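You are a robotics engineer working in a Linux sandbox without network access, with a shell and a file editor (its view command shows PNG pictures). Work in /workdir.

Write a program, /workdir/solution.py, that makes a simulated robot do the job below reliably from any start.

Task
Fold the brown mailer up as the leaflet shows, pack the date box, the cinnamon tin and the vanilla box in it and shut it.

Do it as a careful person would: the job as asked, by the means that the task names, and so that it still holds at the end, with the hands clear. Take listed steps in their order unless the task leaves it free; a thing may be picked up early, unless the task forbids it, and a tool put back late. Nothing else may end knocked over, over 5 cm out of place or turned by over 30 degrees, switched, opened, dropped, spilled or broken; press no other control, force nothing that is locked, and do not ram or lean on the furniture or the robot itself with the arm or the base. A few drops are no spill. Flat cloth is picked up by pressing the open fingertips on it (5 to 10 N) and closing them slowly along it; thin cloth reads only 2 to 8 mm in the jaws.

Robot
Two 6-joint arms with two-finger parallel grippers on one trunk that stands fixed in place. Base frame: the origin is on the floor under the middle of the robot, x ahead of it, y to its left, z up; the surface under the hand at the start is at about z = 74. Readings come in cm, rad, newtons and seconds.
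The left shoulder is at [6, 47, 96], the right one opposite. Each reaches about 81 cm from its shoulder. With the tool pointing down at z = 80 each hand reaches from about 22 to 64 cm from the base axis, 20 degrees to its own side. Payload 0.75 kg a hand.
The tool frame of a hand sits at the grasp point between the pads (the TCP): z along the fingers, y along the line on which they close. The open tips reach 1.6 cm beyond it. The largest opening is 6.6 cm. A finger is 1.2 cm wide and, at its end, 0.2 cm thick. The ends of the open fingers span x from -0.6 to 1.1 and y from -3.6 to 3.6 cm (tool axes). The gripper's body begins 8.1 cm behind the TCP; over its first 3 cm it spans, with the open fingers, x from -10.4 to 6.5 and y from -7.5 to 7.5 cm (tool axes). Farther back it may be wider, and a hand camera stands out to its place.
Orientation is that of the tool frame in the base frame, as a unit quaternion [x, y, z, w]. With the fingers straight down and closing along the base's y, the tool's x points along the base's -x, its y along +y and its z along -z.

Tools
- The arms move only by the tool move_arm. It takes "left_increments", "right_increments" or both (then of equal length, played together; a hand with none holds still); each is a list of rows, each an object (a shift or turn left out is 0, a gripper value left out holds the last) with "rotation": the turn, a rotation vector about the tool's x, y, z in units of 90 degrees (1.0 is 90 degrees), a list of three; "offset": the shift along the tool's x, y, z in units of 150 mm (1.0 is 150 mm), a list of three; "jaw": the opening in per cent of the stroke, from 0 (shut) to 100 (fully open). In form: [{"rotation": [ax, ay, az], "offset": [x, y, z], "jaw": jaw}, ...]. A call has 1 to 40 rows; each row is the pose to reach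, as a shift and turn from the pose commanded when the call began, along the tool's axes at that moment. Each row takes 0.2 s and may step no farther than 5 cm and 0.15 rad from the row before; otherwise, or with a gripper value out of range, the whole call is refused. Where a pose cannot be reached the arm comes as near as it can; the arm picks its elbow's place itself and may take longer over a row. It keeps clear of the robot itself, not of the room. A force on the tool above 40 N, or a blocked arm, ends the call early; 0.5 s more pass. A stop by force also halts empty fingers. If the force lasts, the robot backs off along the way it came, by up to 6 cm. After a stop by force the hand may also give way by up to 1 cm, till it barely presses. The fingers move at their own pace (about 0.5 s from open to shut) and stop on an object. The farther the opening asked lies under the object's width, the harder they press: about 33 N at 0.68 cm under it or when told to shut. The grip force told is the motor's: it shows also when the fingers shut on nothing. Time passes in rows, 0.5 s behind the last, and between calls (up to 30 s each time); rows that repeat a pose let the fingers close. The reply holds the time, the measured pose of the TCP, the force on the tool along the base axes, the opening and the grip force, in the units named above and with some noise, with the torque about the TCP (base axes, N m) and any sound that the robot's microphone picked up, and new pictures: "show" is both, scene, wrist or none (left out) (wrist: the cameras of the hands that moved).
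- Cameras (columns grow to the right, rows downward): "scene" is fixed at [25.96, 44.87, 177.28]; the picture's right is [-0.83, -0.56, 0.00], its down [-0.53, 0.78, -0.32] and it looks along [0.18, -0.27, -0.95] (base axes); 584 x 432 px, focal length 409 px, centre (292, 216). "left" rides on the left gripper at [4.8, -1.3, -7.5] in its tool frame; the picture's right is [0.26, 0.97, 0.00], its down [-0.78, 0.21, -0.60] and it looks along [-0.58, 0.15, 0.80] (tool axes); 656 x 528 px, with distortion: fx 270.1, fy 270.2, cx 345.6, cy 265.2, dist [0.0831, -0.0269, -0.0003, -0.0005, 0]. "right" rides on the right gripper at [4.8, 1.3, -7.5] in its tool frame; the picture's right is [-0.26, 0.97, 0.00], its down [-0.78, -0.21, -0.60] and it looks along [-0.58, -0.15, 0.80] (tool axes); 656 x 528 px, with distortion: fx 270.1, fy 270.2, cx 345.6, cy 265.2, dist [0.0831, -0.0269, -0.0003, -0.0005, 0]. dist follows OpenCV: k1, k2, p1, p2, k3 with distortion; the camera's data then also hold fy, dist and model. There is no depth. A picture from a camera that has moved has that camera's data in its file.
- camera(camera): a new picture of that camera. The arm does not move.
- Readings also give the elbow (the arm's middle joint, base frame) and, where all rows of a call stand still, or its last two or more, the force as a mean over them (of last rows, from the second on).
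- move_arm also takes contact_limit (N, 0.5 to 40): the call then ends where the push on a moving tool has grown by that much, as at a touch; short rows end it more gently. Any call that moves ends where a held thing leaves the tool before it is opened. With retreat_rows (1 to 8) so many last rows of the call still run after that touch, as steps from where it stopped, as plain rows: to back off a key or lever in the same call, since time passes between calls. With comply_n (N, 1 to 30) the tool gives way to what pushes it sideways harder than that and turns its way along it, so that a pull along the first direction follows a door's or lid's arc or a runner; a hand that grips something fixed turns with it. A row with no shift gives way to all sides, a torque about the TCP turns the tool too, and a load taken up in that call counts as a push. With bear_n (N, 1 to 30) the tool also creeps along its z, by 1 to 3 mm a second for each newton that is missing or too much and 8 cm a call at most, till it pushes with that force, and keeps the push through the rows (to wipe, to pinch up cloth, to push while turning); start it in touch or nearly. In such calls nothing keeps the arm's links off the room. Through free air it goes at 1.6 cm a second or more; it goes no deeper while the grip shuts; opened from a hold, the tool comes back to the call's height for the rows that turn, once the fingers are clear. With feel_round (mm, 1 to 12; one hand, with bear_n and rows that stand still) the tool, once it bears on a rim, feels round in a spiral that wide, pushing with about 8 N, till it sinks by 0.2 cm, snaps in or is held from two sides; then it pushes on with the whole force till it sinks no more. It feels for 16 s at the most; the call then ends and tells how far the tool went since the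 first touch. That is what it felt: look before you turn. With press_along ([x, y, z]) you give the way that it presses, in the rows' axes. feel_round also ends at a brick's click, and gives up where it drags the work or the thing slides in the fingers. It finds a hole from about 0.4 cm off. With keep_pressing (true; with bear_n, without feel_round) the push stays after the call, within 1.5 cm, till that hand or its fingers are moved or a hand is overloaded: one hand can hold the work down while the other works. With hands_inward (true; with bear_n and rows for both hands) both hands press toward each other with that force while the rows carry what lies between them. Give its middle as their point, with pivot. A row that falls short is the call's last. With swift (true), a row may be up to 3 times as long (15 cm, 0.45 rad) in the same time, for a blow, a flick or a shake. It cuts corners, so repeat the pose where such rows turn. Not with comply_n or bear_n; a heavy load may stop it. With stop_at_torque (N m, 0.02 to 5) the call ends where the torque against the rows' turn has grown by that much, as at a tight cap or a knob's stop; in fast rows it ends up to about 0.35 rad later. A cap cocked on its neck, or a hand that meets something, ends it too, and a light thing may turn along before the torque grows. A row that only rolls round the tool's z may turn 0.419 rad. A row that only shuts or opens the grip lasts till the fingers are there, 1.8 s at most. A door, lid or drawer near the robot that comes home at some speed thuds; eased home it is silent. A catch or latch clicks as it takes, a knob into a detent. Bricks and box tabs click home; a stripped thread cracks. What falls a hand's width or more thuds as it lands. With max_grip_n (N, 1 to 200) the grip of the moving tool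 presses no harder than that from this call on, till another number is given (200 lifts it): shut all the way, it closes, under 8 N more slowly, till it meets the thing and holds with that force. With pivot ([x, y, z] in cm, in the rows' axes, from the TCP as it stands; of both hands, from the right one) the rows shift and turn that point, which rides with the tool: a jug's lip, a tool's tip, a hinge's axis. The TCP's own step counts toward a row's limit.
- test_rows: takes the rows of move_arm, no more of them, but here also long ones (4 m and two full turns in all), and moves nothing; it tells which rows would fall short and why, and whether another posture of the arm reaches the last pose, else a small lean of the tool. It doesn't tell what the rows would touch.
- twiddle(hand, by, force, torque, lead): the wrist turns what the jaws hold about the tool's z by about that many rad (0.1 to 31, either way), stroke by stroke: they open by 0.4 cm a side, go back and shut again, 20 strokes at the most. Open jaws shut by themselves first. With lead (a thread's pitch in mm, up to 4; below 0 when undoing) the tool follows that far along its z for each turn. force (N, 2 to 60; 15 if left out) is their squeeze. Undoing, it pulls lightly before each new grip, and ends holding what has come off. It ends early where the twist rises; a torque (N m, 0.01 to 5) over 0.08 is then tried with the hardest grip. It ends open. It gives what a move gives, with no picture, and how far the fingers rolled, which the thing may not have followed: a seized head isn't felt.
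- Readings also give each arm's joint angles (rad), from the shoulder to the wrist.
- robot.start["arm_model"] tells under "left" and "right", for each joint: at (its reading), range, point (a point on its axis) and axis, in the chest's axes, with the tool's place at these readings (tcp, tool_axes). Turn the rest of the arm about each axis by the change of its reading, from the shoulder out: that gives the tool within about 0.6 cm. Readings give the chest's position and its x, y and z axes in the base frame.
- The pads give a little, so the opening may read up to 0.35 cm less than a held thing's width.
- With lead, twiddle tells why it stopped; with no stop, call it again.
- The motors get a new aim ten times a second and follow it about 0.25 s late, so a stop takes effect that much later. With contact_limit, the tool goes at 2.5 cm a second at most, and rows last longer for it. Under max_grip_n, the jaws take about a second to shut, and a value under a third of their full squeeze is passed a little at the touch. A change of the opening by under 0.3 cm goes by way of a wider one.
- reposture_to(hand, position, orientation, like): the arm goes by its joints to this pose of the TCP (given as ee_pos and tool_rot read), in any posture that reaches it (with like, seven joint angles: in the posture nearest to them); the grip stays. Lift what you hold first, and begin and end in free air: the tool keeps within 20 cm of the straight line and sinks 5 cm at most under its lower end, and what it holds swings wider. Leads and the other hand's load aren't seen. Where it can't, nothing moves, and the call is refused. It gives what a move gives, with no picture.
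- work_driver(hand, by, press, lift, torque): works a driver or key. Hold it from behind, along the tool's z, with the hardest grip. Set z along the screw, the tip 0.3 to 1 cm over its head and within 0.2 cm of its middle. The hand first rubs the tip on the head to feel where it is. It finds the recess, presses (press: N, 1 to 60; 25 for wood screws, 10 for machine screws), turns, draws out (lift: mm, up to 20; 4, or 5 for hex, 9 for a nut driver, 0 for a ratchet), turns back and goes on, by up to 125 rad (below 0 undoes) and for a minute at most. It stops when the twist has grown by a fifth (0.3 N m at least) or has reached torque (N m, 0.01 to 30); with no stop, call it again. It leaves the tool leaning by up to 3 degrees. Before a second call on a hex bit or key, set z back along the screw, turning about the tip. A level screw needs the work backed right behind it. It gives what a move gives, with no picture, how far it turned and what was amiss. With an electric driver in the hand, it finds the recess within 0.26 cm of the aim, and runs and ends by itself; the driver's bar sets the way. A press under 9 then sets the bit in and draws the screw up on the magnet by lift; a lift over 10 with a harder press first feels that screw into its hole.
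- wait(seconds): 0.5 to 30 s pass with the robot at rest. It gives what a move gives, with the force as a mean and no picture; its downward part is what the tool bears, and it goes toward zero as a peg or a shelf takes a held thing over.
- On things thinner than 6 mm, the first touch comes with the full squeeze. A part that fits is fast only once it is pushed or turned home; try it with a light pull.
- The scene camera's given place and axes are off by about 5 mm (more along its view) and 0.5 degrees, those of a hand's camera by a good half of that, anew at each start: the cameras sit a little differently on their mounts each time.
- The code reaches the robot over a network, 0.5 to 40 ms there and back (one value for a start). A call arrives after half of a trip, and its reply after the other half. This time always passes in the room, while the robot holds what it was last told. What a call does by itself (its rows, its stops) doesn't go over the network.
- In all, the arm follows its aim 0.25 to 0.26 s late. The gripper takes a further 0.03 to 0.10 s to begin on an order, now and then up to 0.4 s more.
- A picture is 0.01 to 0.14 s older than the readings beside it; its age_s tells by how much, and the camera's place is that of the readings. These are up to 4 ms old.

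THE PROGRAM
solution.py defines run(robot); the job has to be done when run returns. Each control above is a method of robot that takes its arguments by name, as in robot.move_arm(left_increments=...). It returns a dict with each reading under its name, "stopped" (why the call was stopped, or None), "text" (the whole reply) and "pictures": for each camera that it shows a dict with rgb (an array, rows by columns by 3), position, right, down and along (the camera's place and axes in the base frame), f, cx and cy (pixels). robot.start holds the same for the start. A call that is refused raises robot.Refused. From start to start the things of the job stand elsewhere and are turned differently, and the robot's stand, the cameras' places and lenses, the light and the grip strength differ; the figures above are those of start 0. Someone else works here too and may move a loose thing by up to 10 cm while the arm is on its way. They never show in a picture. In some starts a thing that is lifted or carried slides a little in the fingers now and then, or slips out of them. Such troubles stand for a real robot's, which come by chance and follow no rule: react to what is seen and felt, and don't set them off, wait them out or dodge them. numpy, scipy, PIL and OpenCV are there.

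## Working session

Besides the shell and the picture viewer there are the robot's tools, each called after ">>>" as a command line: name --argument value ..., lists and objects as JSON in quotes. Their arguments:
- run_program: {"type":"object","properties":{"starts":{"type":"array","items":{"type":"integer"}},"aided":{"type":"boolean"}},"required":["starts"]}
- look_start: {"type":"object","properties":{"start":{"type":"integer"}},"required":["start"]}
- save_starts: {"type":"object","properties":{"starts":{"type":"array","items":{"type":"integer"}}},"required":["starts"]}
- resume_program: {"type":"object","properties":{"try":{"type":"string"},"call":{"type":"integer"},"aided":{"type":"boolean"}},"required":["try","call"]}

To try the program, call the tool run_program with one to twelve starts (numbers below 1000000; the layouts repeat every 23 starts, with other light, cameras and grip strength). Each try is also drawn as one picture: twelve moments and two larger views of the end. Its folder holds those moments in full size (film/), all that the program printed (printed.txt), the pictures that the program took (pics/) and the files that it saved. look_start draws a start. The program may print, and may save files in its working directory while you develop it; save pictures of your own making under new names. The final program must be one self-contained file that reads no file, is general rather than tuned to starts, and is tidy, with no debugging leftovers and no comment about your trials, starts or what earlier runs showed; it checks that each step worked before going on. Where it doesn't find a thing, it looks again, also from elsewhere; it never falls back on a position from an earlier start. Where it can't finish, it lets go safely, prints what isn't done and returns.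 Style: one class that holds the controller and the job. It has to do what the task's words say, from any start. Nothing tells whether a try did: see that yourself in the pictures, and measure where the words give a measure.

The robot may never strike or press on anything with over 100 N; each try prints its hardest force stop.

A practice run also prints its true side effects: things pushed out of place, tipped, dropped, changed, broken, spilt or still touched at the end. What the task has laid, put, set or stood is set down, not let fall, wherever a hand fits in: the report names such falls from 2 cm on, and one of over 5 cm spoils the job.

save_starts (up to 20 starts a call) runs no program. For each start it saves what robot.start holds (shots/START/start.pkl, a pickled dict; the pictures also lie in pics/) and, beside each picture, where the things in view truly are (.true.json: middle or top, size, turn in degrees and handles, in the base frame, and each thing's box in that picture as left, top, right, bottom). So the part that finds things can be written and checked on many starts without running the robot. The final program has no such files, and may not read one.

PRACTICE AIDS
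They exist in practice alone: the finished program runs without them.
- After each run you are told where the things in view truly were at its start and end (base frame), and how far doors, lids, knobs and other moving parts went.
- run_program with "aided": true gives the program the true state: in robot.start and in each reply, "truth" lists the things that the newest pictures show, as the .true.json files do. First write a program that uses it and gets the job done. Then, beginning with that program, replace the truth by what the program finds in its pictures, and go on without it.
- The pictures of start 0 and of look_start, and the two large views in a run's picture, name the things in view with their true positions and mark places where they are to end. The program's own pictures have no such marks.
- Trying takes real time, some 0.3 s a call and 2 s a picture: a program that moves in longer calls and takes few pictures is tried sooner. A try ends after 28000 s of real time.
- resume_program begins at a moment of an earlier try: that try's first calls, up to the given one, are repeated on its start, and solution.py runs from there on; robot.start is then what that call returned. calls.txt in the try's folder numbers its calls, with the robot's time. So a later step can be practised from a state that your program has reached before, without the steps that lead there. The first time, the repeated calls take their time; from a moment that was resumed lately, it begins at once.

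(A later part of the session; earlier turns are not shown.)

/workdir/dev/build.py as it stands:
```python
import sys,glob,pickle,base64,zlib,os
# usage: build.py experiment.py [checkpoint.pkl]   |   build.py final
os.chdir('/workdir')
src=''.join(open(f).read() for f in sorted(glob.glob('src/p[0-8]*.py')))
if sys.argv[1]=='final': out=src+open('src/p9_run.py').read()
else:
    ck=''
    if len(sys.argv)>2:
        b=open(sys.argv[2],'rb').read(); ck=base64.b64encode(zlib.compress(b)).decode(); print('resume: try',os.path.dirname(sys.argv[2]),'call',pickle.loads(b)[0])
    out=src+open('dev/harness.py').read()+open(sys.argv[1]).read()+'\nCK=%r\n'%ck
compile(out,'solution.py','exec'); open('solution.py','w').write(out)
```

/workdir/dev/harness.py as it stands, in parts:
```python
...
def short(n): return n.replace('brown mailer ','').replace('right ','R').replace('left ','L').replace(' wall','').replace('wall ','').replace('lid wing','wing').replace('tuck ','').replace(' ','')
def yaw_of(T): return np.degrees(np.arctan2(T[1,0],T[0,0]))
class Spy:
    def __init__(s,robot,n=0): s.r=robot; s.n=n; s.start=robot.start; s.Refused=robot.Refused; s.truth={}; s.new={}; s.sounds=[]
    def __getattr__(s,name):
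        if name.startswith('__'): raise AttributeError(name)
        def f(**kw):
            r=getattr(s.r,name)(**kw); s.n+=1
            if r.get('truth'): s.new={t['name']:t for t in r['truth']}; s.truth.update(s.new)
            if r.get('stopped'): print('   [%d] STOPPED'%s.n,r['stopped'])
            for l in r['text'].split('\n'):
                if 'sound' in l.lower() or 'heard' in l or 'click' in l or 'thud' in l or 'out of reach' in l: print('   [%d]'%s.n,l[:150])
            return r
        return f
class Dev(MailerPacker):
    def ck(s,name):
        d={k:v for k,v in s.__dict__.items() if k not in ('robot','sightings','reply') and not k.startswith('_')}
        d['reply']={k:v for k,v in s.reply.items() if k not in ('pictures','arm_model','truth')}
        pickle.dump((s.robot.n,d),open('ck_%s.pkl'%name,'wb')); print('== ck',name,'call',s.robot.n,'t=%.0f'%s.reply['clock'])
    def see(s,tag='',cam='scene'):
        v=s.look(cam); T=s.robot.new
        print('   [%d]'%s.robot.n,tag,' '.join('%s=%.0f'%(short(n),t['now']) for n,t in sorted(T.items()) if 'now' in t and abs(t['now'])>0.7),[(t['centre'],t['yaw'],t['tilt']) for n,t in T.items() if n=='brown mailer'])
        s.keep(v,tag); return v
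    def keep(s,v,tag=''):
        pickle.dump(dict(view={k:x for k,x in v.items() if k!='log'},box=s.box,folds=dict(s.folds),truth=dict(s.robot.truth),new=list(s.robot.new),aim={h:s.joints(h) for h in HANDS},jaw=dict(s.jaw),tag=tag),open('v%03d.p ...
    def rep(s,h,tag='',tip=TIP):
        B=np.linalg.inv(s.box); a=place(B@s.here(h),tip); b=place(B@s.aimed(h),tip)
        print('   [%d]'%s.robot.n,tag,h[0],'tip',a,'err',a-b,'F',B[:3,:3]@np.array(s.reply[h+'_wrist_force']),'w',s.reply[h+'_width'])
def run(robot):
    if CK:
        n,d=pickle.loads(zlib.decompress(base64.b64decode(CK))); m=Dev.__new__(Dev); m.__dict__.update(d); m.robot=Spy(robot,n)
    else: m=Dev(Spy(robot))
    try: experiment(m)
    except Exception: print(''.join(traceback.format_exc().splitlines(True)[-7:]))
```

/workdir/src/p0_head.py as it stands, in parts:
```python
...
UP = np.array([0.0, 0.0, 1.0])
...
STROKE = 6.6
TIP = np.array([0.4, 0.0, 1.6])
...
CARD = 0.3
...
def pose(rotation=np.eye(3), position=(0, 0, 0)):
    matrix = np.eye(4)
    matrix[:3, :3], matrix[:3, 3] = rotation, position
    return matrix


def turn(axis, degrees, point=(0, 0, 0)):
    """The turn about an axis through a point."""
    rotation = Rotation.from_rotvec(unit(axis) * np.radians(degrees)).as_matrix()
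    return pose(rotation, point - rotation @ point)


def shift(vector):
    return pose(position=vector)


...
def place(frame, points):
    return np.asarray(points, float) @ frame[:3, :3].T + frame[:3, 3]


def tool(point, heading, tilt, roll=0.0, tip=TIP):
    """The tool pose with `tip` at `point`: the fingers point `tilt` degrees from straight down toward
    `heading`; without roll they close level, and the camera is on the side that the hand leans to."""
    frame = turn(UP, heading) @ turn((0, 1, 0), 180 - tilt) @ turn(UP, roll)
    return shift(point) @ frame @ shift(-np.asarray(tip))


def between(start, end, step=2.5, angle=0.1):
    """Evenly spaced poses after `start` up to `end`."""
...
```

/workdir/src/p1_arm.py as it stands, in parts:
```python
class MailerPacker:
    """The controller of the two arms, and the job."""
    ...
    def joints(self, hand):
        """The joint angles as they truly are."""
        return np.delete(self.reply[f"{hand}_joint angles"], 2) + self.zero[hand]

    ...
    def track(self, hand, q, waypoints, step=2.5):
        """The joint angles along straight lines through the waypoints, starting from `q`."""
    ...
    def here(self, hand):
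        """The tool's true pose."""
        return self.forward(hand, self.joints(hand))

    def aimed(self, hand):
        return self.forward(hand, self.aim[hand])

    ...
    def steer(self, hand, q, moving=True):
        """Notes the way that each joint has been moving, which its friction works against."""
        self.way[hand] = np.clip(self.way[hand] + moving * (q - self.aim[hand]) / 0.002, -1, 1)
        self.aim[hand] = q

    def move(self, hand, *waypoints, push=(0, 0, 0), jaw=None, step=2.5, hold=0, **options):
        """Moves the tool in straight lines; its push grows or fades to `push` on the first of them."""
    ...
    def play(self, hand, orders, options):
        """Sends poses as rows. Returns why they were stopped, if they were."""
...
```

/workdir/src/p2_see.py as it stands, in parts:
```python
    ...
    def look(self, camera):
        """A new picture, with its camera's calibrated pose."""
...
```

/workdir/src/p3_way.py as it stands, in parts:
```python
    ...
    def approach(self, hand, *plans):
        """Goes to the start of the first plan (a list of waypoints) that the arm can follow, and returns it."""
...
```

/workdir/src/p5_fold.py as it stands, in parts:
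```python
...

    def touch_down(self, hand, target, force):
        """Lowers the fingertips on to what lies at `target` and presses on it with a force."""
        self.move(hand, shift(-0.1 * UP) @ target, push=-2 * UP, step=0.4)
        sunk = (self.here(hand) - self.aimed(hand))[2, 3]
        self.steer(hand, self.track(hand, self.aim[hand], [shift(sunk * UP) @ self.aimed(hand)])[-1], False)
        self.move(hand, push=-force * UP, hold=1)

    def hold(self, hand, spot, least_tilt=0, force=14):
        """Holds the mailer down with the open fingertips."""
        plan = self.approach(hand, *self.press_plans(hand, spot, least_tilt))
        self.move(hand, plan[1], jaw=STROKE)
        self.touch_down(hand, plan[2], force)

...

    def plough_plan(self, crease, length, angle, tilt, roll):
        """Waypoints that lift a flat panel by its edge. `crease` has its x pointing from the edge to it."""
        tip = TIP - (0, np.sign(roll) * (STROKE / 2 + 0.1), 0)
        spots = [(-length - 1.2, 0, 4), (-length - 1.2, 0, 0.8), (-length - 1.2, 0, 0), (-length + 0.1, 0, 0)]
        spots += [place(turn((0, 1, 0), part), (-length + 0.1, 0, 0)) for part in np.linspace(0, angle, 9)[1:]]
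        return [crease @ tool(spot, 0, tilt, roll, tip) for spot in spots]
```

View /workdir/start0/pics/000_scene.png

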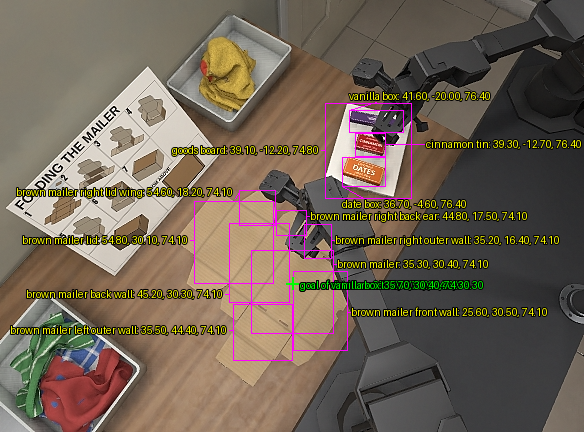

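```bash
cd /workdir; cat runs/017_start1/printed.txt | cut -c1-400; echo; cat runs/016_start1/printed.txt | cut -c1-300 | head -60; echo; cat runs/015_start1/printed.txt | cut -c1-300 | head -50
```

```text
--- -10 8.5 50 0
   [66] STOPPED stopped in row 5 (left hand): the force on the tool passed its limit at 40 N (the readings are from after the stop); the commanded pose is now the measured one
(-5.88 -0.13 0.13|0.1 -0.9 0.7) (-4.07 -0.44 1.40|-0.2 1.3 -2.5) (-4.06 -0.64 1.40|0.0 0.2 -2.0) (-4.26 -0.55 1.43|0.8 0.7 -2.7) (-4.49 -0.28 1.52|-0.5 2.8 -2.0) (-4.78 -0.09 1.43|0.7 2.2 -1.8) (-5.24 0.06 1.44|1.0 0.5 -2.2)
   [73]   [([34.6, 19.8, 74.1], -80.0, 0)]
--- -10 8.5 10 0
(-3.65 -0.52 0.23|-1.4 -2.6 0.3) (-3.58 -0.67 1.18|-0.3 0.1 -1.5) (-3.66 -0.66 1.17|0.2 -0.0 -0.7) (-3.87 -0.49 1.24|0.8 1.0 -2.5) (-4.17 -0.25 1.24|0.3 1.8 -2.1) (-4.51 -0.18 1.24|1.2 -0.2 -2.1) (-4.73 0.11 1.33|1.5 2.7 -1.4)
   [88]   [([34.7, 17.6, 74.2], -80.0, 0)]
--- -10 8.5 30 1
(-3.72 -0.76 0.19|-1.9 -2.6 0.7) (-3.79 -0.89 1.18|-0.7 0.2 -2.5) (-3.73 -0.82 1.26|-1.0 0.4 -2.9) (-3.70 -0.86 1.25|0.4 -0.3 -1.7) (-3.68 -0.82 1.26|-0.9 -0.2 -1.3) (-3.67 -0.78 1.33|0.6 0.3 -2.2)
   [100]   [([34.7, 17.6, 74.2], -80.0, 0)]
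--- -18.31 0 15 0
(-6.03 -0.26 0.10|-0.0 -0.6 -0.3) (-5.97 -0.36 1.46|-0.4 -0.2 -2.1) (-5.93 -0.25 1.51|0.5 -1.0 -1.5) (-5.92 -0.12 1.56|0.4 0.7 -1.6) (-6.13 -0.01 1.56|-0.1 1.1 -1.8) (-6.32 0.00 1.55|0.5 0.0 -2.1) (-6.60 0.09 1.55|-0.0 0.3 -1.0)
   [113]   [([34.7, 17.6, 74.2], -80.0, 0)]
--- -18.31 0 50 0
(-5.92 -0.61 0.22|-0.6 1.3 0.6) (-5.76 -0.73 1.42|-0.7 0.8 -2.5) (-5.76 -0.86 1.43|0.6 0.5 -2.1) (-5.82 -0.84 1.47|-0.4 0.2 -2.1) (-6.04 -0.76 1.45|0.2 0.5 -2.0) (-6.30 -0.67 1.45|-0.5 0.4 -0.8) (-6.36 -0.72 1.45|-0.3 -0.0 -1.7)
   [127]   [([34.7, 17.6, 74.2], -80.0, 0)]

   [60]  r tip [6.3  0.87 0.46] err [-0.36 -0.39 -0.14] F [ 2.83 -3.29 23.8 ] w 6.62
== ck held call 60 t=72
--- -9.17 20.3 35 10 10
   [64] land l tip [-16.75  20.45   0.09] err [0.1  0.15 0.05] F [-2.46 -1.67  4.3 ] w 6.61
   [65] in l tip [-15.08  20.18   0.09] err [ 0.47 -0.12  0.05] F [-7.46 -1.22  1.9 ] w 6.63
   [66] up l tip [-12.5   18.96   0.58] err [ 3.   -1.34 -0.24] F [-0.31  1.59 -1.  ] w 6.63
   [67] up l tip [-12.43  19.09   1.31] err [ 2.93 -1.21 -0.28] F [ 0.19  0.98 -2.3 ] w 6.63
   [68]   [([35.1, 19.9, 74.1], -82.0, 0)]
   [69] up l tip [-12.47  18.92   1.73] err [ 2.65 -1.38 -0.6 ] F [-0.77  0.76 -2.6 ] w 6.63
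   [70] up l tip [-12.46  19.     2.32] err [ 2.34 -1.3  -0.71] F [-0.52  1.02 -1.3 ] w 6.63
   [71]   [([35.1, 19.9, 74.1], -82.0, 0)]
   [72] up l tip [-12.27  18.94   2.88] err [ 2.13 -1.36 -0.82] F [-0.42  0.49 -2.1 ] w 6.63
   [73] up l tip [-12.12  18.96   3.28] err [ 1.8  -1.34 -1.03] F [ 0.16 -0.23 -2.9 ] w 6.63
   [74]   [([35.1, 19.9, 74.1], -82.0, 0)]
   [75] up l tip [-11.84  18.98   3.7 ] err [ 1.51 -1.32 -1.16] F [-0.04 -0.2  -1.9 ] w 6.63
   [76] up l tip [-11.55  19.02   4.21] err [ 1.18 -1.28 -1.12] F [ 0.02  0.1  -1.5 ] w 6.63
   [77]   [([35.1, 19.9, 74.1], -82.0, 0)]
   [79]   [([35.1, 19.9, 74.1], -82.0, 0)]
== ck wing call 79 t=92
--- -10 8.5 15 10 8
   [83] land l tip [-16.94   8.54   0.03] err [ 0.01  0.04 -0.02] F [-2.04 -0.53 11.3 ] w 6.58
   [84] in l tip [-15.39   8.37   0.11] err [ 0.26 -0.13  0.06] F [-10.24  -2.42   2.9 ] w 6.6
   [85] up l tip [-15.42   8.35   0.53] err [ 0.19 -0.15 -0.21] F [-7.92  0.09 -1.9 ] w 6.6
   [86] up l tip [-15.27   8.37   1.19] err [ 0.21 -0.13 -0.23] F [-5.99  1.15 -1.6 ] w 6.6
   [87]  Lbackear=10 [([35.2, 19.9, 74.1], -82.0, 0)]
   [88] up l tip [-14.05   7.9    1.93] err [ 1.23 -0.6  -0.14] F [-0.55  0.31 -2.7 ] w 6.6
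   [89] up l tip [-14.02   7.98   2.42] err [ 0.97 -0.52 -0.28] F [-1.28  0.24 -2.  ] w 6.6
   [90]   [([35.2, 19.9, 74.1], -82.0, 0)]
   [91] up l tip [-13.86   7.86   2.96] err [ 0.77 -0.64 -0.33] F [-0.86 -0.24 -1.8 ] w 6.6
   [92] up l tip [-13.53   7.86   3.33] err [ 0.67 -0.64 -0.5 ] F [-1.02  0.5  -1.7 ] w 6.6
   [93]   [([35.2, 19.9, 74.1], -82.0, 0)]
   [94] up l tip [-13.15   7.84   3.85] err [ 0.56 -0.66 -0.46] F [ 0.28 -0.15 -1.5 ] w 6.6
   [95] up l tip [-12.75   7.91   4.2 ] err [ 0.41 -0.59 -0.53] F [-0.02  0.41 -2.  ] w 6.6
   [96]   [([35.2, 19.9, 74.1], -82.0, 0)]
   [98]   [([35.2, 19.9, 74.1], -82.0, 0)]

--- -9.17 20.7 35 7 5
   [64] land l tip [-16.83  20.88   0.06] err [0.02 0.18 0.01] F [-1.24 -1.7   5.1 ] w 6.55
   [65] in l tip [-15.16  20.66   0.11] err [ 0.39 -0.04  0.06] F [-7.26 -1.76  3.1 ] w 6.6
   [67] up l tip [-15.14  20.43   0.29] err [ 0.39 -0.27 -0.32] F [-3.31  1.35 -2.2 ] w 6.6
   [68] up l tip [-13.98  20.18   1.49] err [ 1.36 -0.52 -0.21] F [ 0.89  0.95 -2.2 ] w 6.6
   [69]   [([35.0, 19.8, 74.1], -81.0, 0)]
   [71]   [([35.0, 19.8, 74.1], -81.0, 0)]
   [73]   [([35.0, 19.8, 74.1], -81.0, 0)]
--- -10 9 35 7 3
   [77] land l tip [-16.99   8.87   0.09] err [-0.04 -0.13  0.04] F [-5.08 -7.89 15.3 ] w 6.54
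   [78] in l tip [-15.49   8.73   0.07] err [ 0.16 -0.27  0.02] F [-7.6  -3.02  5.8 ] w 6.6
   [80] up l tip [-15.57   8.7    0.22] err [ 0.06 -0.3  -0.32] F [-4.2   0.91 -1.9 ] w 6.6
   [81] up l tip [-15.1    8.64   1.31] err [ 0.36 -0.36 -0.2 ] F [ 0.04 -0.31 -2.2 ] w 6.6
   [82]   [([35.0, 19.8, 74.1], -81.0, 0)]
   [84]   [([35.0, 19.8, 74.1], -81.0, 0)]
   [86]   [([35.0, 19.8, 74.1], -81.0, 0)]
--- -10 -9 20 7 5
   [89] left hand out of reach, approached as far as the arm can: row 3 (row 3: the arm would meet the robot's body; short by 0.5 cm and 0.0 rad)
   [90] land l tip [-17.23  -9.24   0.12] err [-0. -0.  0.] F [-1.51 -0.42  1.1 ] w 6.6
   [91] in l tip [-15.88  -8.99   0.09] err [-0.23  0.01 -0.01] F [-14.17  -3.8    9.2 ] w 6.6
   [93] up l tip [-15.85  -9.     0.38] err [-0.22  0.   -0.22] F [-8.8  -0.76 -0.9 ] w 6.6
   [94] up l tip [-15.73  -9.02   1.43] err [-0.27 -0.02 -0.13] F [-7.92 -0.42 -0.6 ] w 6.6
   [95]  Lfrontear=14 [([35.0, 19.7, 74.1], -81.0, 0)]
   [97]   [([35.0, 19.7, 74.1], -81.0, 0)]
   [99]   [([35.0, 19.7, 74.1], -81.0, 0)]
--- -18.31 0 50 7 3
   [104] land l tip [-26.75  -0.02   0.03] err [-0.05 -0.02  0.  ] F [ 0.89 -2.82 10.7 ] w 6.44
   [105] in l tip [-25.33  -0.11   0.1 ] err [ 0.07 -0.11  0.08] F [-7.34  1.    4.9 ] w 6.58
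   [107] up l tip [-25.36  -0.1    0.49] err [ 0.01 -0.1  -0.15] F [-3.29  1.95 -1.9 ] w 6.58
   [108] up l tip [-25.27  -0.08   1.72] err [-0.11 -0.08 -0.14] F [-4.53 -0.25 -2.5 ] w 6.58
   [109]  Linner=3 Louter=3 Ltop=3 [([35.0, 19.7, 74.2], -81.0, 0)]
   [111]  Linner=16 Louter=1 Ltop=16 [([35.0, 19.7, 74.1], -81.0, 0)]
   [113]   [([35.0, 19.7, 74.2], -81.0, 0)]
```

```bash
cd /workdir; cat runs/011_start1/printed.txt | cut -c1-200; cat runs/008_start1/printed.txt | cut -c1-250 | head -40
```

```text
cal 0.6382128754626983 15 [287, 172, 211, 151, 171, 172, 183, 208, 209, 215, 146, 177, 212, 160, 201] cpu 9.208190939
left [-0.24 -0.14  0.23 -0.38  1.2  -2.15] [ 0.2  -0.05 -0.12] [ 0.17 -0.08 -0.09]
right [ 0.56  0.4  -0.42 -0.71  0.14 -3.85] [-0.35 -0.2  -0.37] [-0.17 -0.27 -0.  ]
[-0.05  0.32 -0.38 -0.01 -0.   -0.  ] [34.13 19.93 74.  ] -79.14890785517981
   [55]   [([34.6, 19.7, 74.1], -80.0, 0)]
== ck cal call 55 t=63
   [57]  l tip [ 0.2  -0.04  6.53] err [ 0.2  -0.04  0.23] F [-2.3  -1.39  0.2 ] w 6.59
   [58]  l tip [0.16 0.04 1.5 ] err [0.16 0.04 0.2 ] F [ 0.18 -0.14  0.8 ] w 6.59
   [59]  l tip [0.2  0.07 0.86] err [0.2  0.07 0.26] F [0.88 0.34 1.5 ] w 6.59
   [60] 0 l tip [0.16 0.04 0.43] err [0.16 0.04 0.13] F [0.09 0.49 1.1 ] w 6.59
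   [61] 2 l tip [ 0.07 -0.02  0.35] err [ 0.07 -0.02  0.05] F [-1.28  0.24 10.9 ] w 6.59
   [62] 4 l tip [ 0.07 -0.02  0.35] err [ 0.07 -0.02  0.05] F [-1.09  1.23 14.7 ] w 6.59
   [63] 8 l tip [ 0.07 -0.02  0.27] err [ 0.07 -0.02 -0.03] F [-1.37  2.4  30.1 ] w 6.59
   [64] STOPPED stopped in row 3 (left hand): the force on the tool passed its limit at 41 N (the readings are from after the stop); the commanded pose is now the measured one
   [64] 12 l tip [ 0.1  -0.06  0.35] err [0. 0. 0.] F [ 0.06 -0.73  4.6 ] w 6.59
   [65] STOPPED stopped in row 4 (left hand): the force on the tool passed its limit at 42 N (the readings are from after the stop); the commanded pose is now the measured one
   [65] 16 l tip [ 0.1  -0.07  0.33] err [0. 0. 0.] F [-2.01 -0.94  4.4 ] w 6.59
   [66] 8 l tip [ 0.11 -0.01  0.33] err [ 0.11 -0.01  0.03] F [ 1.44 -0.48 19.1 ] w 6.58
   [67] 4 l tip [ 0.11 -0.01  0.33] err [ 0.11 -0.01  0.03] F [ 1.01 -1.11  8.3 ] w 6.58
   [68] 0 l tip [0.07 0.01 0.43] err [0.07 0.01 0.13] F [-0.78 -0.36 -0.5 ] w 6.59
   [69]  l tip [0.67 0.41 5.93] err [0.67 0.41 0.63] F [-0.69  0.64 -1.9 ] w 6.59
down [27.28 -0.25  2.05] [ 0.5 -1.2  1.2] [ 0.16 -0.03  0.38]
down [27.28 -0.3   1.79] [-0.14 -1.4   0.7 ] [ 0.16 -0.03  0.38]
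down [27.29 -0.27  1.61] [ 0.74 -1.55  1.9 ] [ 0.16 -0.03  0.38]
down [27.31 -0.27  1.31] [ 0.68 -3.06  1.  ] [ 0.16 -0.03  0.38]
down [27.31 -0.25  1.07] [ 1.49 -2.5   0.7 ] [ 0.16 -0.03  0.38]
down [27.27 -0.21  0.81] [ 1.87 -2.06  1.8 ] [ 0.16 -0.03  0.38]
down [27.27 -0.15  0.62] [ 1.26 -2.05  2.  ] [ 0.17 -0.04  0.38]
down [27.26 -0.19  0.36] [ 1.24 -2.76  1.3 ] [ 0.17 -0.04  0.38]
down [27.22 -0.13  0.35] [ 2.29 -3.15  6.  ] [ 0.16 -0.02  0.38]
ease [27.22 -0.12  0.35] [ 0.74 -2.16  3.4 ] [ 0.16 -0.02  0.38]
in [27.2   0.01  0.32] [ 2.94 -4.07  3.9 ] [ 0.16 -0.02  0.38]
in [26.61  0.    0.39] [ 2.3  -1.93  1.6 ] [ 0.17 -0.03  0.38]
in [26.36  0.25  0.33] [ 2.42 -1.85  2.1 ] [ 0.17 -0.03  0.38]
in [26.08  0.4   0.35] [ 4.08 -3.36  3.9 ] [ 0.17 -0.02  0.38]
in [25.69  0.54  0.36] [ 4.94 -2.5   4.7 ] [ 0.17 -0.02  0.38]
in [25.46  0.6   0.35] [ 9.01 -6.46  7.4 ] [ 0.16 -0.    0.37]
in [25.41  0.7   0.34] [12.32 -7.86  8.1 ] [0.15 0.03 0.38]
in [25.3   0.93  0.35] [13.44 -7.85  8.8 ] [0.11 0.09 0.38]
   t=21.5 {} [([34.7, 19.9, 74.1], -79.0, 0)]
   t=21.5 {} [([34.7, 19.9, 74.1], -79.0, 0)]
up [25.47  0.37  0.34] [12.02 -6.31  6.4 ] [ 0.27 -0.03  0.38]
   t=22.4 {} [([34.7, 19.9, 74.1], -79.0, 0)]
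up [25.49  0.36  0.35] [ 8.6  -2.39  2.7 ] [ 0.27 -0.03  0.38]
   t=23.4 {} [([34.7, 19.9, 74.1], -79.0, 0)]
up [25.49  0.36  0.47] [ 5.96  1.29 -2.1 ] [ 0.27 -0.03  0.39]
   t=24.3 {} [([34.7, 19.9, 74.1], -79.0, 0)]
up [25.47  0.36  0.97] [ 7.63 -0.06 -1.6 ] [ 0.27 -0.03  0.39]
   t=25.3 {'Rinner': 2, 'Router': 1, 'Rtop': 2} [([34.7, 19.9, 74.1], -79.0, 0)]
up [25.37  0.38  1.61] [ 7.71 -0.68 -1.9 ] [ 0.26 -0.02  0.39]
   t=26.2 {'Rinner': 5, 'Rtop': 5} [([34.7, 19.9, 74.1], -79.0, 0)]
up [25.22  0.39  2.27] [ 5.93 -0.44 -1.  ] [ 0.26 -0.02  0.39]
   t=27.2 {'Rinner': 8, 'Rtop': 7} [([34.7, 19.9, 74.1], -79.0, 0)]
up [25.04  0.36  2.95] [ 7.14 -0.98 -1.1 ] [ 0.26 -0.02  0.39]
   t=28.1 {'Rinner': 10, 'Rtop': 10} [([34.7, 19.9, 74.1], -79.0, 0)]
up [24.81  0.36  3.55] [ 5.96 -0.24 -0.8 ] [ 0.26 -0.02  0.39]
   t=29.1 {'Rinner': 12, 'Router': 1, 'Rtop': 12} [([34.7, 19.9, 74.1], -79.0, 0)]
   t=29.1 {'Rinner': 12, 'Router': 1, 'Rtop': 12} [([34.7, 19.9, 74.1], -79.0, 0)]
```

```bash
cd /workdir; python3 - <<'E'
import re
s=open('src/p5_fold.py').read()
a=s.index('    def touch_down'); b=s.index('    def hold')
s=s[:a]+'''    def bear(self, hand, force, way=-UP):
        """Presses along `way` until the tool feels this force."""
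        for _ in range(12):
            missing = force + way @ self.reply[f"{hand}_wrist_force"]
            if abs(missing) < 1 + force / 10:
                return
            self.move(hand, push=self.push[hand] + np.clip(0.7 * missing, -12, 8) * way, hold=1)

    def touch_down(self, hand, target, force):
        """Lowers the fingertips on to what lies at `target` and presses on it with a force."""
        self.move(hand, shift(0.05 * UP) @ target, step=0.5, hold=1)
        self.bear(hand, force)

'''+s[b:]
open('src/p5_fold.py','w').write(s)
E
cat > dev/e2.py <<'E'
def experiment(m):
    tip=TIP+(0,3.4,0); h='left'
    def st(C):
        B=np.linalg.inv(C); a=place(B@m.here(h),tip); F=B[:3,:3]@m.reply[h+'_wrist_force']; return '(%.2f %.2f %.2f|%.1f %.1f %.1f)'%(*a,*F)
    for u,v,L,tilt,N in ((-10,9,5.75,30,12),(-10,-9,5.75,15,12),(-18.31,0,7.19,30,12)):
        C=m.box@shift((u,v,0)); print('---',u,v,tilt,N)
        P=m.approach(h,m.plough_plan(C,L,40,tilt,-90)); e=C[:3,0]
        m.move(h,P[1]); m.touch_down(h,P[2],4); base=m.push[h].copy(); o=[st(C)]
        m.move(h,P[3],step=0.4,push=base+3*e,hold=1); o.append(st(C))
        m.move(h,push=base+N*e,hold=1); o.append(st(C))
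        for k in (1,2,4,6,8):
            ee=(C@turn((0,1,0),5*k))[:3,0]
            m.move(h,P[3+k],step=0.3,push=N*ee,hold=1); o.append(st(C))
            if k in(1,4): m.see()
        print(' '.join(o)); m.see()
        m.move(h,push=0*e); m.move(h,shift(-4*e+UP)@P[-1]); m.see()
E
python3 dev/build.py dev/e2.py runs/016_start1/ck_held.pkl
```

```text
resume: try runs/016_start1 call 60
```

>>> resume_program --try "runs/016_start1" --call 60 --aided true

```text
start 1: the program ran to its end; ended at 130 s after 61 calls; force stops 1, the hardest at 40 N; side effects: none; picture: runs/018_start1/film.png
truly, at the start (base frame, cm): brown mailer middle [34.6, 19.7, 74.1], turned -80.0 degrees; date box middle [52.7, -15.7, 76.4], turned 149.0 degrees; brown mailer inside top [35.0, 19.8, 74.3], turned -80.0 degrees; cinnamon tin middle [48.8, -23.3, 76.4], turned 153.0 degrees; vanilla box middle [45.2, -30.1, 76.4], turned 156.0 degrees; brown mailer right inner wall middle [38.5, -1.8, 74.1], turned to 0.0 degrees (shut 90.0, open 0.0); brown mailer right wall top middle [37.8, 2.0, 74.1], turned to 0.0 degrees (shut 90.0, open 0.0); brown mailer right outer wall middle [37.1, 6.0, 74.1], turned to -0.0 degrees (shut 90.0, open 0.0); brown mailer front wall middle [25.0, 18.0, 74.1], turned to 0.0 degrees (shut 90.0, open 0.0); brown mailer right front ear middle [27.4, 5.4, 74.1], turned to -0.0 degrees (shut 90.0, open 0.0); goods board middle [49.0, -22.8, 74.8], turned 152.0 degrees; brown mailer back wall middle [44.2, 21.5, 74.1], turned to -0.0 degrees (shut 90.0, open 0.0); brown mailer right back ear middle [46.4, 8.9, 74.1], turned to 0.0 degrees (shut 90.0, open 0.0); brown mailer left front ear middle [22.8, 30.5, 74.1], turned to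 -0.0 degrees (shut 90.0, open 0.0); brown mailer left outer wall middle [32.1, 33.5, 74.1], turned to 0.0 degrees (shut 90.0, open 0.0); brown mailer left back ear middle [41.8, 34.0, 74.1], turned to 0.0 degrees (shut 90.0, open 0.0)
truly, at the end (base frame, cm): brown mailer middle [34.9, 19.6, 74.1], turned -79.0 degrees; date box middle [52.7, -15.7, 76.4], turned 149.0 degrees; brown mailer inside top [35.3, 19.6, 74.3], turned -79.0 degrees; cinnamon tin middle [48.8, -23.3, 76.4], turned 153.0 degrees; vanilla box middle [45.2, -30.1, 76.4], turned 156.0 degrees; brown mailer right outer wall middle [37.6, 5.8, 74.2], turned to 0.1 degrees (shut 90.0, open 0.0); brown mailer left inner wall middle [30.6, 41.0, 74.2], turned to -0.0 degrees (shut 90.0, open 0.0); brown mailer right back ear middle [46.9, 8.9, 74.2], turned to 0.0 degrees (shut 90.0, open 0.0); brown mailer back wall middle [44.5, 21.5, 74.1], turned to -0.0 degrees (shut 90.0, open 0.0); brown mailer left wall top middle [31.4, 37.2, 74.2], turned to 0.0 degrees (shut 90.0, open 0.0); brown mailer right front ear middle [27.9, 5.2, 74.2], turned to 0.0 degrees (shut 90.0, open 0.0); brown mailer front wall middle [25.3, 17.7, 74.2], turned to 0.1 degrees (shut 90.0, open 0.0); brown mailer left outer wall middle [32.2, 33.3, 74.2], turned to 0.0 degrees (shut 90.0, open 0.0); brown mailer right inner wall middle [39.2, -1.9, 74.2], turned to -0.0 degrees (shut 90.0, open 0.0); brown mailer left back ear middle [41.9, 34.0, 74.2], turned to 0.0 degrees (shut 90.0, open 0.0); brown mailer left front ear middle [22.9, 30.2, 74.3], turned to 3.3 degrees (shut 90.0, open 0.0)
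truly, parts that move: brown mailer right inner wall turns from 90 (shut) to 0 (open) degrees: 0 at the start, 0 to 0 on the way, -0 at the end; brown mailer right wall top turns from 90 (shut) to 0 (open) degrees: 0 at the start, 0 to 0 on the way, 0 at the end; brown mailer right outer wall turns from 90 (shut) to 0 (open) degrees: -0 at the start, -0 to 0.1 on the way, 0.1 at the end; brown mailer front wall turns from 90 (shut) to 0 (open) degrees: 0 at the start, 0 to 0.1 on the way, 0.1 at the end; brown mailer right front ear turns from 90 (shut) to 0 (open) degrees: -0 at the start, -0 to -0 on the way, 0 at the end; brown mailer back wall turns from 90 (shut) to 0 (open) degrees: -0 at the start, -0 to -0 on the way, -0 at the end; brown mailer right back ear turns from 90 (shut) to 0 (open) degrees: 0 at the start, 0 to 0 on the way, 0 at the end; brown mailer left front ear turns from 90 (shut) to 0 (open) degrees: -0 at the start, -0 to 10.3 on the way, 3.3 at the end
--- -10 9 30 12
   [69]  Lbackear=2 [([34.7, 19.8, 74.1], -80.0, 0)]
   [72]   [([34.7, 19.8, 74.1], -80.0, 0)]
(-6.97 -0.03 0.05|0.6 1.1 5.3) (-5.82 0.09 0.11|-5.7 -2.7 3.9) (-5.71 0.10 0.13|-12.2 -0.6 -0.5) (-5.67 0.17 0.25|-10.5 2.1 -1.7) (-5.64 0.19 0.65|-11.3 2.0 -1.8) (-3.46 -1.20 1.73|-0.9 0.2 -1.6) (-3.38 -0.90 2.48|-1.2 0.6 -1.5) (-3.13 -1.09 3.08|-0.7 -0.6 -2.5)
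   [75]   [([34.7, 19.8, 74.1], -80.0, 0)]
   [78]   [([34.7, 19.8, 74.1], -80.0, 0)]
--- -10 -9 15 12
   [94]  Lfrontear=6 [([34.8, 19.7, 74.1], -79.0, 0)]
   [97]   [([34.9, 19.5, 74.1], -79.0, 0)]
(-7.07 -0.01 0.07|-0.9 0.9 3.2) (-5.87 0.12 0.07|-8.4 -2.0 12.5) (-5.79 0.12 0.09|-20.3 -1.6 10.1) (-5.56 -0.00 0.69|-13.4 -1.1 -0.4) (-5.53 0.03 1.10|-13.0 -2.5 -0.5) (-4.19 0.58 2.50|0.3 0.4 -1.5) (-3.80 0.65 3.44|0.1 -0.0 -2.3) (-3.35 0.50 4.08|-0.8 -0.0 -1.1)
   [100]   [([34.9, 19.5, 74.1], -79.0, 0)]
   [103]  Lfrontear=3 [([34.9, 19.5, 74.1], -79.0, 0)]
--- -18.31 0 30 12
   [110] STOPPED stopped in row 2 (left hand): the force on the tool passed its limit at 40 N (the readings are from after the stop); the commanded pose is now the measured one
   [112]  Lfrontear=3 [([34.9, 19.6, 74.1], -79.0, 0)]
   [115]  Lfrontear=3 [([34.9, 19.6, 74.1], -79.0, 0)]
(-8.33 -0.25 0.05|0.4 -1.9 3.8) (-8.25 -0.25 0.04|-19.5 -8.5 22.3) (-7.44 -0.29 0.08|2.9 -1.5 3.0) (-6.42 -0.18 0.82|-0.2 -1.1 -2.2) (-6.41 -0.15 1.45|0.3 1.3 -3.0) (-6.24 -0.05 2.53|-0.4 0.7 -2.3) (-5.73 -0.00 3.60|-1.0 0.7 -2.0) (-5.27 -0.18 4.49|-1.3 0.7 -2.1)
   [118]  Lfrontear=3 [([34.9, 19.6, 74.1], -79.0, 0)]
   [121]  Lfrontear=3 [([34.9, 19.6, 74.1], -79.0, 0)]
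```

```bash
cd /workdir; python3 - <<'E'
s=open('src/p5_fold.py').read()
a=s.index('    def plough_plan')
s=s[:a]+'''    def give_way(self, hand, tip=TIP):
        """Takes the place where a fingertip has got to as the aim."""
        gap = place(self.here(hand), tip) - place(self.aimed(hand), tip)
        self.steer(hand, self.track(hand, self.aim[hand], [shift(gap) @ self.aimed(hand)])[-1], False)
        return gap

    def scoop_plan(self, length, tilt, roll, lead, rock=20, yaw=9):
        """Waypoints that take the rear fingertip under the edge of a flat panel, in the frame of its crease,
        whose x points from the edge to it. One corner of the tip (on side `lead`) lifts the edge a little by
        friction; the other is rolled down below it and swung under."""
        tip = TIP + (0.5 * lead * np.sign(roll), -np.sign(roll) * STROKE / 2, 0)
        def at(point, roll_by, yaw_by):
            return shift(point) @ turn(UP, -lead * yaw_by) @ turn((1, 0, 0), lead * roll_by) @ tool((0, 0, 0), 0, tilt, roll, tip)
        return tip, [at((-length - 0.6, 0, 4), 0, yaw), at((-length - 0.6, 0, 0.8), 0, yaw), at((-length - 0.6, 0, 0.06), 0, yaw),
                     at((-length, 0, 0.06), 0, yaw), at((-length, 0, 0.75), 0, yaw), at((-length, 0, 0.85), rock, yaw),
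                     at((-length, 0, 0.85), rock, -yaw), at((-length + 0.1, 0, 1.3), 0, 0)]
'''
open('src/p5_fold.py','w').write(s)
E
cat > dev/e2.py <<'E'
def experiment(m):
    h='left'
    def st(C):
        B=np.linalg.inv(C); a=place(B@m.here(h),tip); F=B[:3,:3]@m.reply[h+'_wrist_force']; return '(%.2f %.2f %.2f|%.1f %.1f %.1f)'%(*a,*F)
    for u,v,L,tilt,N in ((-10,9,5.75,25,6),(-18.31,0,7.19,25,6),(-9.17,20.7,6.48,25,5)):
        C=m.box@shift((u,v,0)); print('---',u,v,tilt,N); e=C[:3,0]
        opts=[m.scoop_plan(L,tilt,-90,lead) for lead in (1,-1)]
        plans=[[C@p for p in o[1]] for o in opts]
        P=m.approach(h,*plans); k=[p is P for p in plans].index(True); tip=opts[k][0]; print('lead',k,place(np.linalg.inv(C)@P[3],[tip,2*TIP*(1,0,0)+tip*(-1,1,1)]),place(np.linalg.inv(C)@P[6],[tip,2*TIP*(1,0,0)+tip*(-1,1,1)]))
        m.move(h,P[1]); m.touch_down(h,P[2],4); base=m.push[h].copy(); o=[st(C)]
        for _ in range(5):
            gap=m.give_way(h,tip)
            if _ and gap@e<0.08: break
            m.move(h,push=base+N*e+2*UP,hold=1); o.append(st(C))
        D=shift(place(m.aimed(h),tip)-place(P[3],tip)); P=[D@p for p in P]; o.append('|')
        for p in P[4:]:
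            m.move(h,p,step=0.5,push=N*e); o.append(st(C))
        m.see()
        for a in (25,45):
            R=C@turn((0,1,0),a); T=shift(place(R,(-L+0.6,0,0))-place(P[-1],tip))@P[-1]
            m.move(h,T,step=0.6,push=2*R[:3,0]); o.append(st(C))
        print(' '.join(o)); m.see()
        m.move(h,shift(-4*e)@m.aimed(h)); m.see()
E
python3 dev/build.py dev/e2.py runs/016_start1/ck_held.pkl
```

```text
resume: try runs/016_start1 call 60
```

>>> resume_program --try "runs/016_start1" --call 60 --aided true

```text
start 1: the program ran to its end; ended at 118 s after 49 calls; force stops 0; side effects: kit box is still touched; picture: runs/019_start1/film.png
truly, at the start (base frame, cm): brown mailer middle [34.6, 19.7, 74.1], turned -80.0 degrees; date box middle [52.7, -15.7, 76.4], turned 149.0 degrees; brown mailer inside top [35.0, 19.8, 74.3], turned -80.0 degrees; cinnamon tin middle [48.8, -23.3, 76.4], turned 153.0 degrees; vanilla box middle [45.2, -30.1, 76.4], turned 156.0 degrees; brown mailer right inner wall middle [38.5, -1.8, 74.1], turned to 0.0 degrees (shut 90.0, open 0.0); brown mailer right wall top middle [37.8, 2.0, 74.1], turned to 0.0 degrees (shut 90.0, open 0.0); brown mailer right outer wall middle [37.1, 6.0, 74.1], turned to -0.0 degrees (shut 90.0, open 0.0); brown mailer front wall middle [25.0, 18.0, 74.1], turned to 0.0 degrees (shut 90.0, open 0.0); brown mailer right front ear middle [27.4, 5.4, 74.1], turned to -0.0 degrees (shut 90.0, open 0.0); goods board middle [49.0, -22.8, 74.8], turned 152.0 degrees; brown mailer back wall middle [44.2, 21.5, 74.1], turned to -0.0 degrees (shut 90.0, open 0.0); brown mailer right back ear middle [46.4, 8.9, 74.1], turned to 0.0 degrees (shut 90.0, open 0.0); brown mailer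 left front ear middle [22.8, 30.5, 74.1], turned to -0.0 degrees (shut 90.0, open 0.0); brown mailer left outer wall middle [32.1, 33.5, 74.1], turned to 0.0 degrees (shut 90.0, open 0.0); brown mailer left back ear middle [41.8, 34.0, 74.1], turned to 0.0 degrees (shut 90.0, open 0.0)
truly, at the end (base frame, cm): brown mailer middle [34.9, 19.9, 74.1], turned -80.0 degrees; date box middle [52.7, -15.7, 76.4], turned 149.0 degrees; brown mailer inside top [35.3, 19.9, 74.3], turned -80.0 degrees; cinnamon tin middle [48.8, -23.3, 76.4], turned 153.0 degrees; vanilla box middle [45.2, -30.1, 76.4], turned 156.0 degrees; brown mailer left lid wing middle [52.1, 34.8, 74.2], turned to -0.0 degrees (shut 90.0, open 0.0); brown mailer right outer wall middle [37.2, 6.0, 74.1], turned to 0.0 degrees (shut 90.0, open 0.0); brown mailer right back ear middle [46.5, 8.9, 74.2], turned to 0.0 degrees (shut 90.0, open 0.0); brown mailer back wall middle [44.5, 21.5, 74.1], turned to 0.0 degrees (shut 90.0, open 0.0); brown mailer right front ear middle [27.4, 5.7, 74.2], turned to 0.0 degrees (shut 90.0, open 0.0); brown mailer left back ear middle [42.3, 34.0, 74.2], turned to 0.3 degrees (shut 90.0, open 0.0); brown mailer front wall middle [25.2, 18.2, 74.2], turned to 0.1 degrees (shut 90.0, open 0.0); brown mailer right inner wall middle [38.5, -1.8, 74.2], turned to -0.0 degrees (shut 90.0, open 0.0); brown mailer lid middle [54.0, 23.1, 74.2], turned to -0.0 degrees (shut 90.0, open 0.0); brown mailer tuck flap middle [63.2, 24.6, 74.2], turned to -0.0 degrees (shut 90.0, open 0.0); brown mailer right lid wing middle [56.0, 11.3, 74.2], turned to 0.0 degrees (shut 90.0, open 0.0)
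truly, parts that move: brown mailer right inner wall turns from 90 (shut) to 0 (open) degrees: 0 at the start, 0 to 0 on the way, -0 at the end; brown mailer right wall top turns from 90 (shut) to 0 (open) degrees: 0 at the start, 0 to 0 on the way, 0 at the end; brown mailer right outer wall turns from 90 (shut) to 0 (open) degrees: -0 at the start, -0 to -0 on the way, 0 at the end; brown mailer front wall turns from 90 (shut) to 0 (open) degrees: 0 at the start, 0 to 0.1 on the way, 0.1 at the end; brown mailer right front ear turns from 90 (shut) to 0 (open) degrees: -0 at the start, -0 to -0 on the way, 0 at the end; brown mailer back wall turns from 90 (shut) to 0 (open) degrees: -0 at the start, -0 to -0 on the way, 0 at the end; brown mailer right back ear turns from 90 (shut) to 0 (open) degrees: 0 at the start, 0 to 0 on the way, 0 at the end; brown mailer left front ear turns from 90 (shut) to 0 (open) degrees: -0 at the start, -0 to -0 on the way, -0 at the end
--- -10 9 25 6
lead 0 [[-5.75  0.    0.06]
 [-5.91 -0.99  0.06]] [[-5.75 -0.    0.85]
 [-5.6  -0.93  0.51]]
   [73]   [([34.8, 19.8, 74.1], -80.0, 0)]
(-6.36 -0.04 0.12|-1.0 -0.4 5.2) (-5.79 -0.30 0.16|-3.1 0.5 0.3) (-5.70 -0.34 0.15|-4.6 1.0 1.1) (-5.67 -0.33 0.16|-5.6 0.2 1.5) | (-5.69 -0.38 0.67|-4.9 2.2 -2.4) (-5.64 -0.35 0.80|-5.5 3.5 -1.9) (-5.73 -0.29 0.80|-6.3 3.6 -1.1) (-4.50 -0.64 1.58|-0.9 -1.9 1.4) (-4.49 -0.33 1.96|-0.5 -0.2 -2.7) (-3.66 -0.17 3.29|0.4 -0.7 -1.5)
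   [76]   [([34.8, 19.8, 74.1], -80.0, 0)]
   [78]   [([34.8, 19.8, 74.1], -80.0, 0)]
--- -18.31 0 25 6
lead 0 [[-7.19 -0.    0.06]
 [-7.35 -0.99  0.06]] [[-7.19 -0.    0.85]
 [-7.04 -0.93  0.51]]
   [87]   [([34.8, 19.8, 74.1], -80.0, 0)]
(-7.76 -0.05 0.10|-0.1 0.4 3.2) (-7.75 0.02 0.10|-8.1 -2.6 11.4) | (-7.39 -0.26 0.63|-1.1 0.8 -1.8) (-7.11 -0.08 0.89|1.4 0.6 0.8) (-7.19 0.04 0.90|-0.7 2.8 -2.0) (-7.08 -0.26 1.39|0.4 -1.7 0.6) (-5.95 -0.22 2.60|-0.7 -1.2 -2.6) (-4.75 -0.07 4.57|0.4 -1.0 -2.2)
   [90]   [([34.8, 19.8, 74.1], -80.0, 0)]
   [92]   [([34.8, 19.8, 74.1], -80.0, 0)]
--- -9.17 20.7 25 5
lead 0 [[-6.48 -0.    0.06]
 [-6.64 -0.99  0.06]] [[-6.48  0.    0.85]
 [-6.33 -0.93  0.51]]
   [104]   [([34.9, 19.8, 74.1], -81.0, 0)]
(-7.14 -0.03 0.14|-2.4 -2.1 3.9) (-6.20 -0.35 0.15|-2.9 -0.3 0.4) (-6.14 -0.16 0.17|-5.0 1.8 1.5) | (-6.11 -0.47 0.44|-4.3 2.4 -2.1) (-4.72 -0.78 0.80|2.2 2.3 -0.9) (-4.81 -0.78 0.75|0.1 2.3 -1.9) (-4.42 -0.61 1.57|0.5 -2.7 1.2) (-4.51 -0.52 2.07|-0.0 -0.2 -1.8) (-3.98 -0.26 3.62|0.2 0.2 -2.5)
   [107]   [([34.9, 19.9, 74.1], -81.0, 0)]
   [109]   [([34.9, 19.9, 74.1], -81.0, 0)]
```

```bash
cd /workdir; python3 - <<'E'
s=open('dev/harness.py').read()
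s=s.replace('''    def ck(s,name):''','''    def play(s,h,orders,options):
        r=MailerPacker.play(s,h,orders,options)
        if not r: LOG.append((s.robot.n,h,s.sent[h],s.joints(h)-s.zero[h],np.r_[s.reply[h+'_wrist_force'],s.reply[h+'_wrist_torque']],s.way[h].copy(),s.push[h].copy(),s.aim[h]-s.zero[h]))
        return r
    def ang(s,cam,*names):
        v=s.look(cam); s.keep(v); T={short(n):t for n,t in s.robot.new.items()}
        return ' '.join('%s=%.1f'%(n,T[n]['now']) if n in T else n+'=?' for n in names)
    def ck(s,name):''')
s=s.replace("class Spy:","LOG=[]\nclass Spy:")
s=s.replace("splitlines(True)[-7:]))","splitlines(True)[-7:]))\n    pickle.dump(LOG,open('log.pkl','wb'))")
open('dev/harness.py','w').write(s)
E
cat > dev/e2.py <<'E'
def experiment(m):
    h='left'
    def st(C):
        B=np.linalg.inv(C); a=place(B@m.here(h),tip); F=B[:3,:3]@m.reply[h+'_wrist_force']; return '(%.2f %.2f %.2f|%.1f %.1f %.1f)'%(*a,*F)
    for u,v,L,tilt,N,rock,yaw,nm in ((-10,9,5.75,25,6,20,9,'Lbackear'),(-10,9,5.75,35,6,30,15,'Lbackear')):
        C=m.box@shift((u,v,0)); print('---',u,v,tilt,N); e=C[:3,0]
        opts=[m.scoop_plan(L,tilt,-90,lead,rock,yaw) for lead in (1,-1)]
        plans=[[C@p for p in o[1]] for o in opts]
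        P=m.approach(h,*plans); k=[p is P for p in plans].index(True); tip=opts[k][0]
        m.move(h,P[1]); m.touch_down(h,P[2],4); base=m.push[h].copy(); o=[st(C)]
        for _ in range(5):
            gap=m.give_way(h,tip)
            if _ and gap@e<0.08: break
            m.move(h,push=base+N*e+2*UP,hold=1); o.append(st(C))
        D=shift(place(m.aimed(h),tip)-place(P[3],tip)); P=[D@p for p in P]; o.append('|'); print(*o,m.ang(h,nm))
        Q=[P[4]]
        for a,b in zip(P[4:],P[5:]): Q+=[between(a,b,99,9)[0]] if 0 else [pose(a[:3,:3]@Rotation.from_rotvec(Rotation.from_matrix(a[:3,:3].T@b[:3,:3]).as_rotvec()*t).as_matrix(),place(a,tip)*(1-t)+place(b,tip)*t)@shift(-tip) for t in (0.5,1)]
        for p in Q:
            m.move(h,p,step=0.5,push=N*e); print(st(C),m.ang(h,nm),m.robot.n)
        m.move(h,shift(-4*e)@m.aimed(h)); m.see()
    # stiffness data
    m.hold(h,(-20,0,CARD),0,force=15)
    base=m.push[h].copy()
    for d in ((5,0,0),(-5,0,0),(0,5,0),(0,-5,0),(0,0,0)): m.move(h,push=base+d,hold=1); m.rep(h,str(d))
E
python3 dev/build.py dev/e2.py runs/016_start1/ck_held.pkl
```

```text
resume: try runs/016_start1 call 60
```

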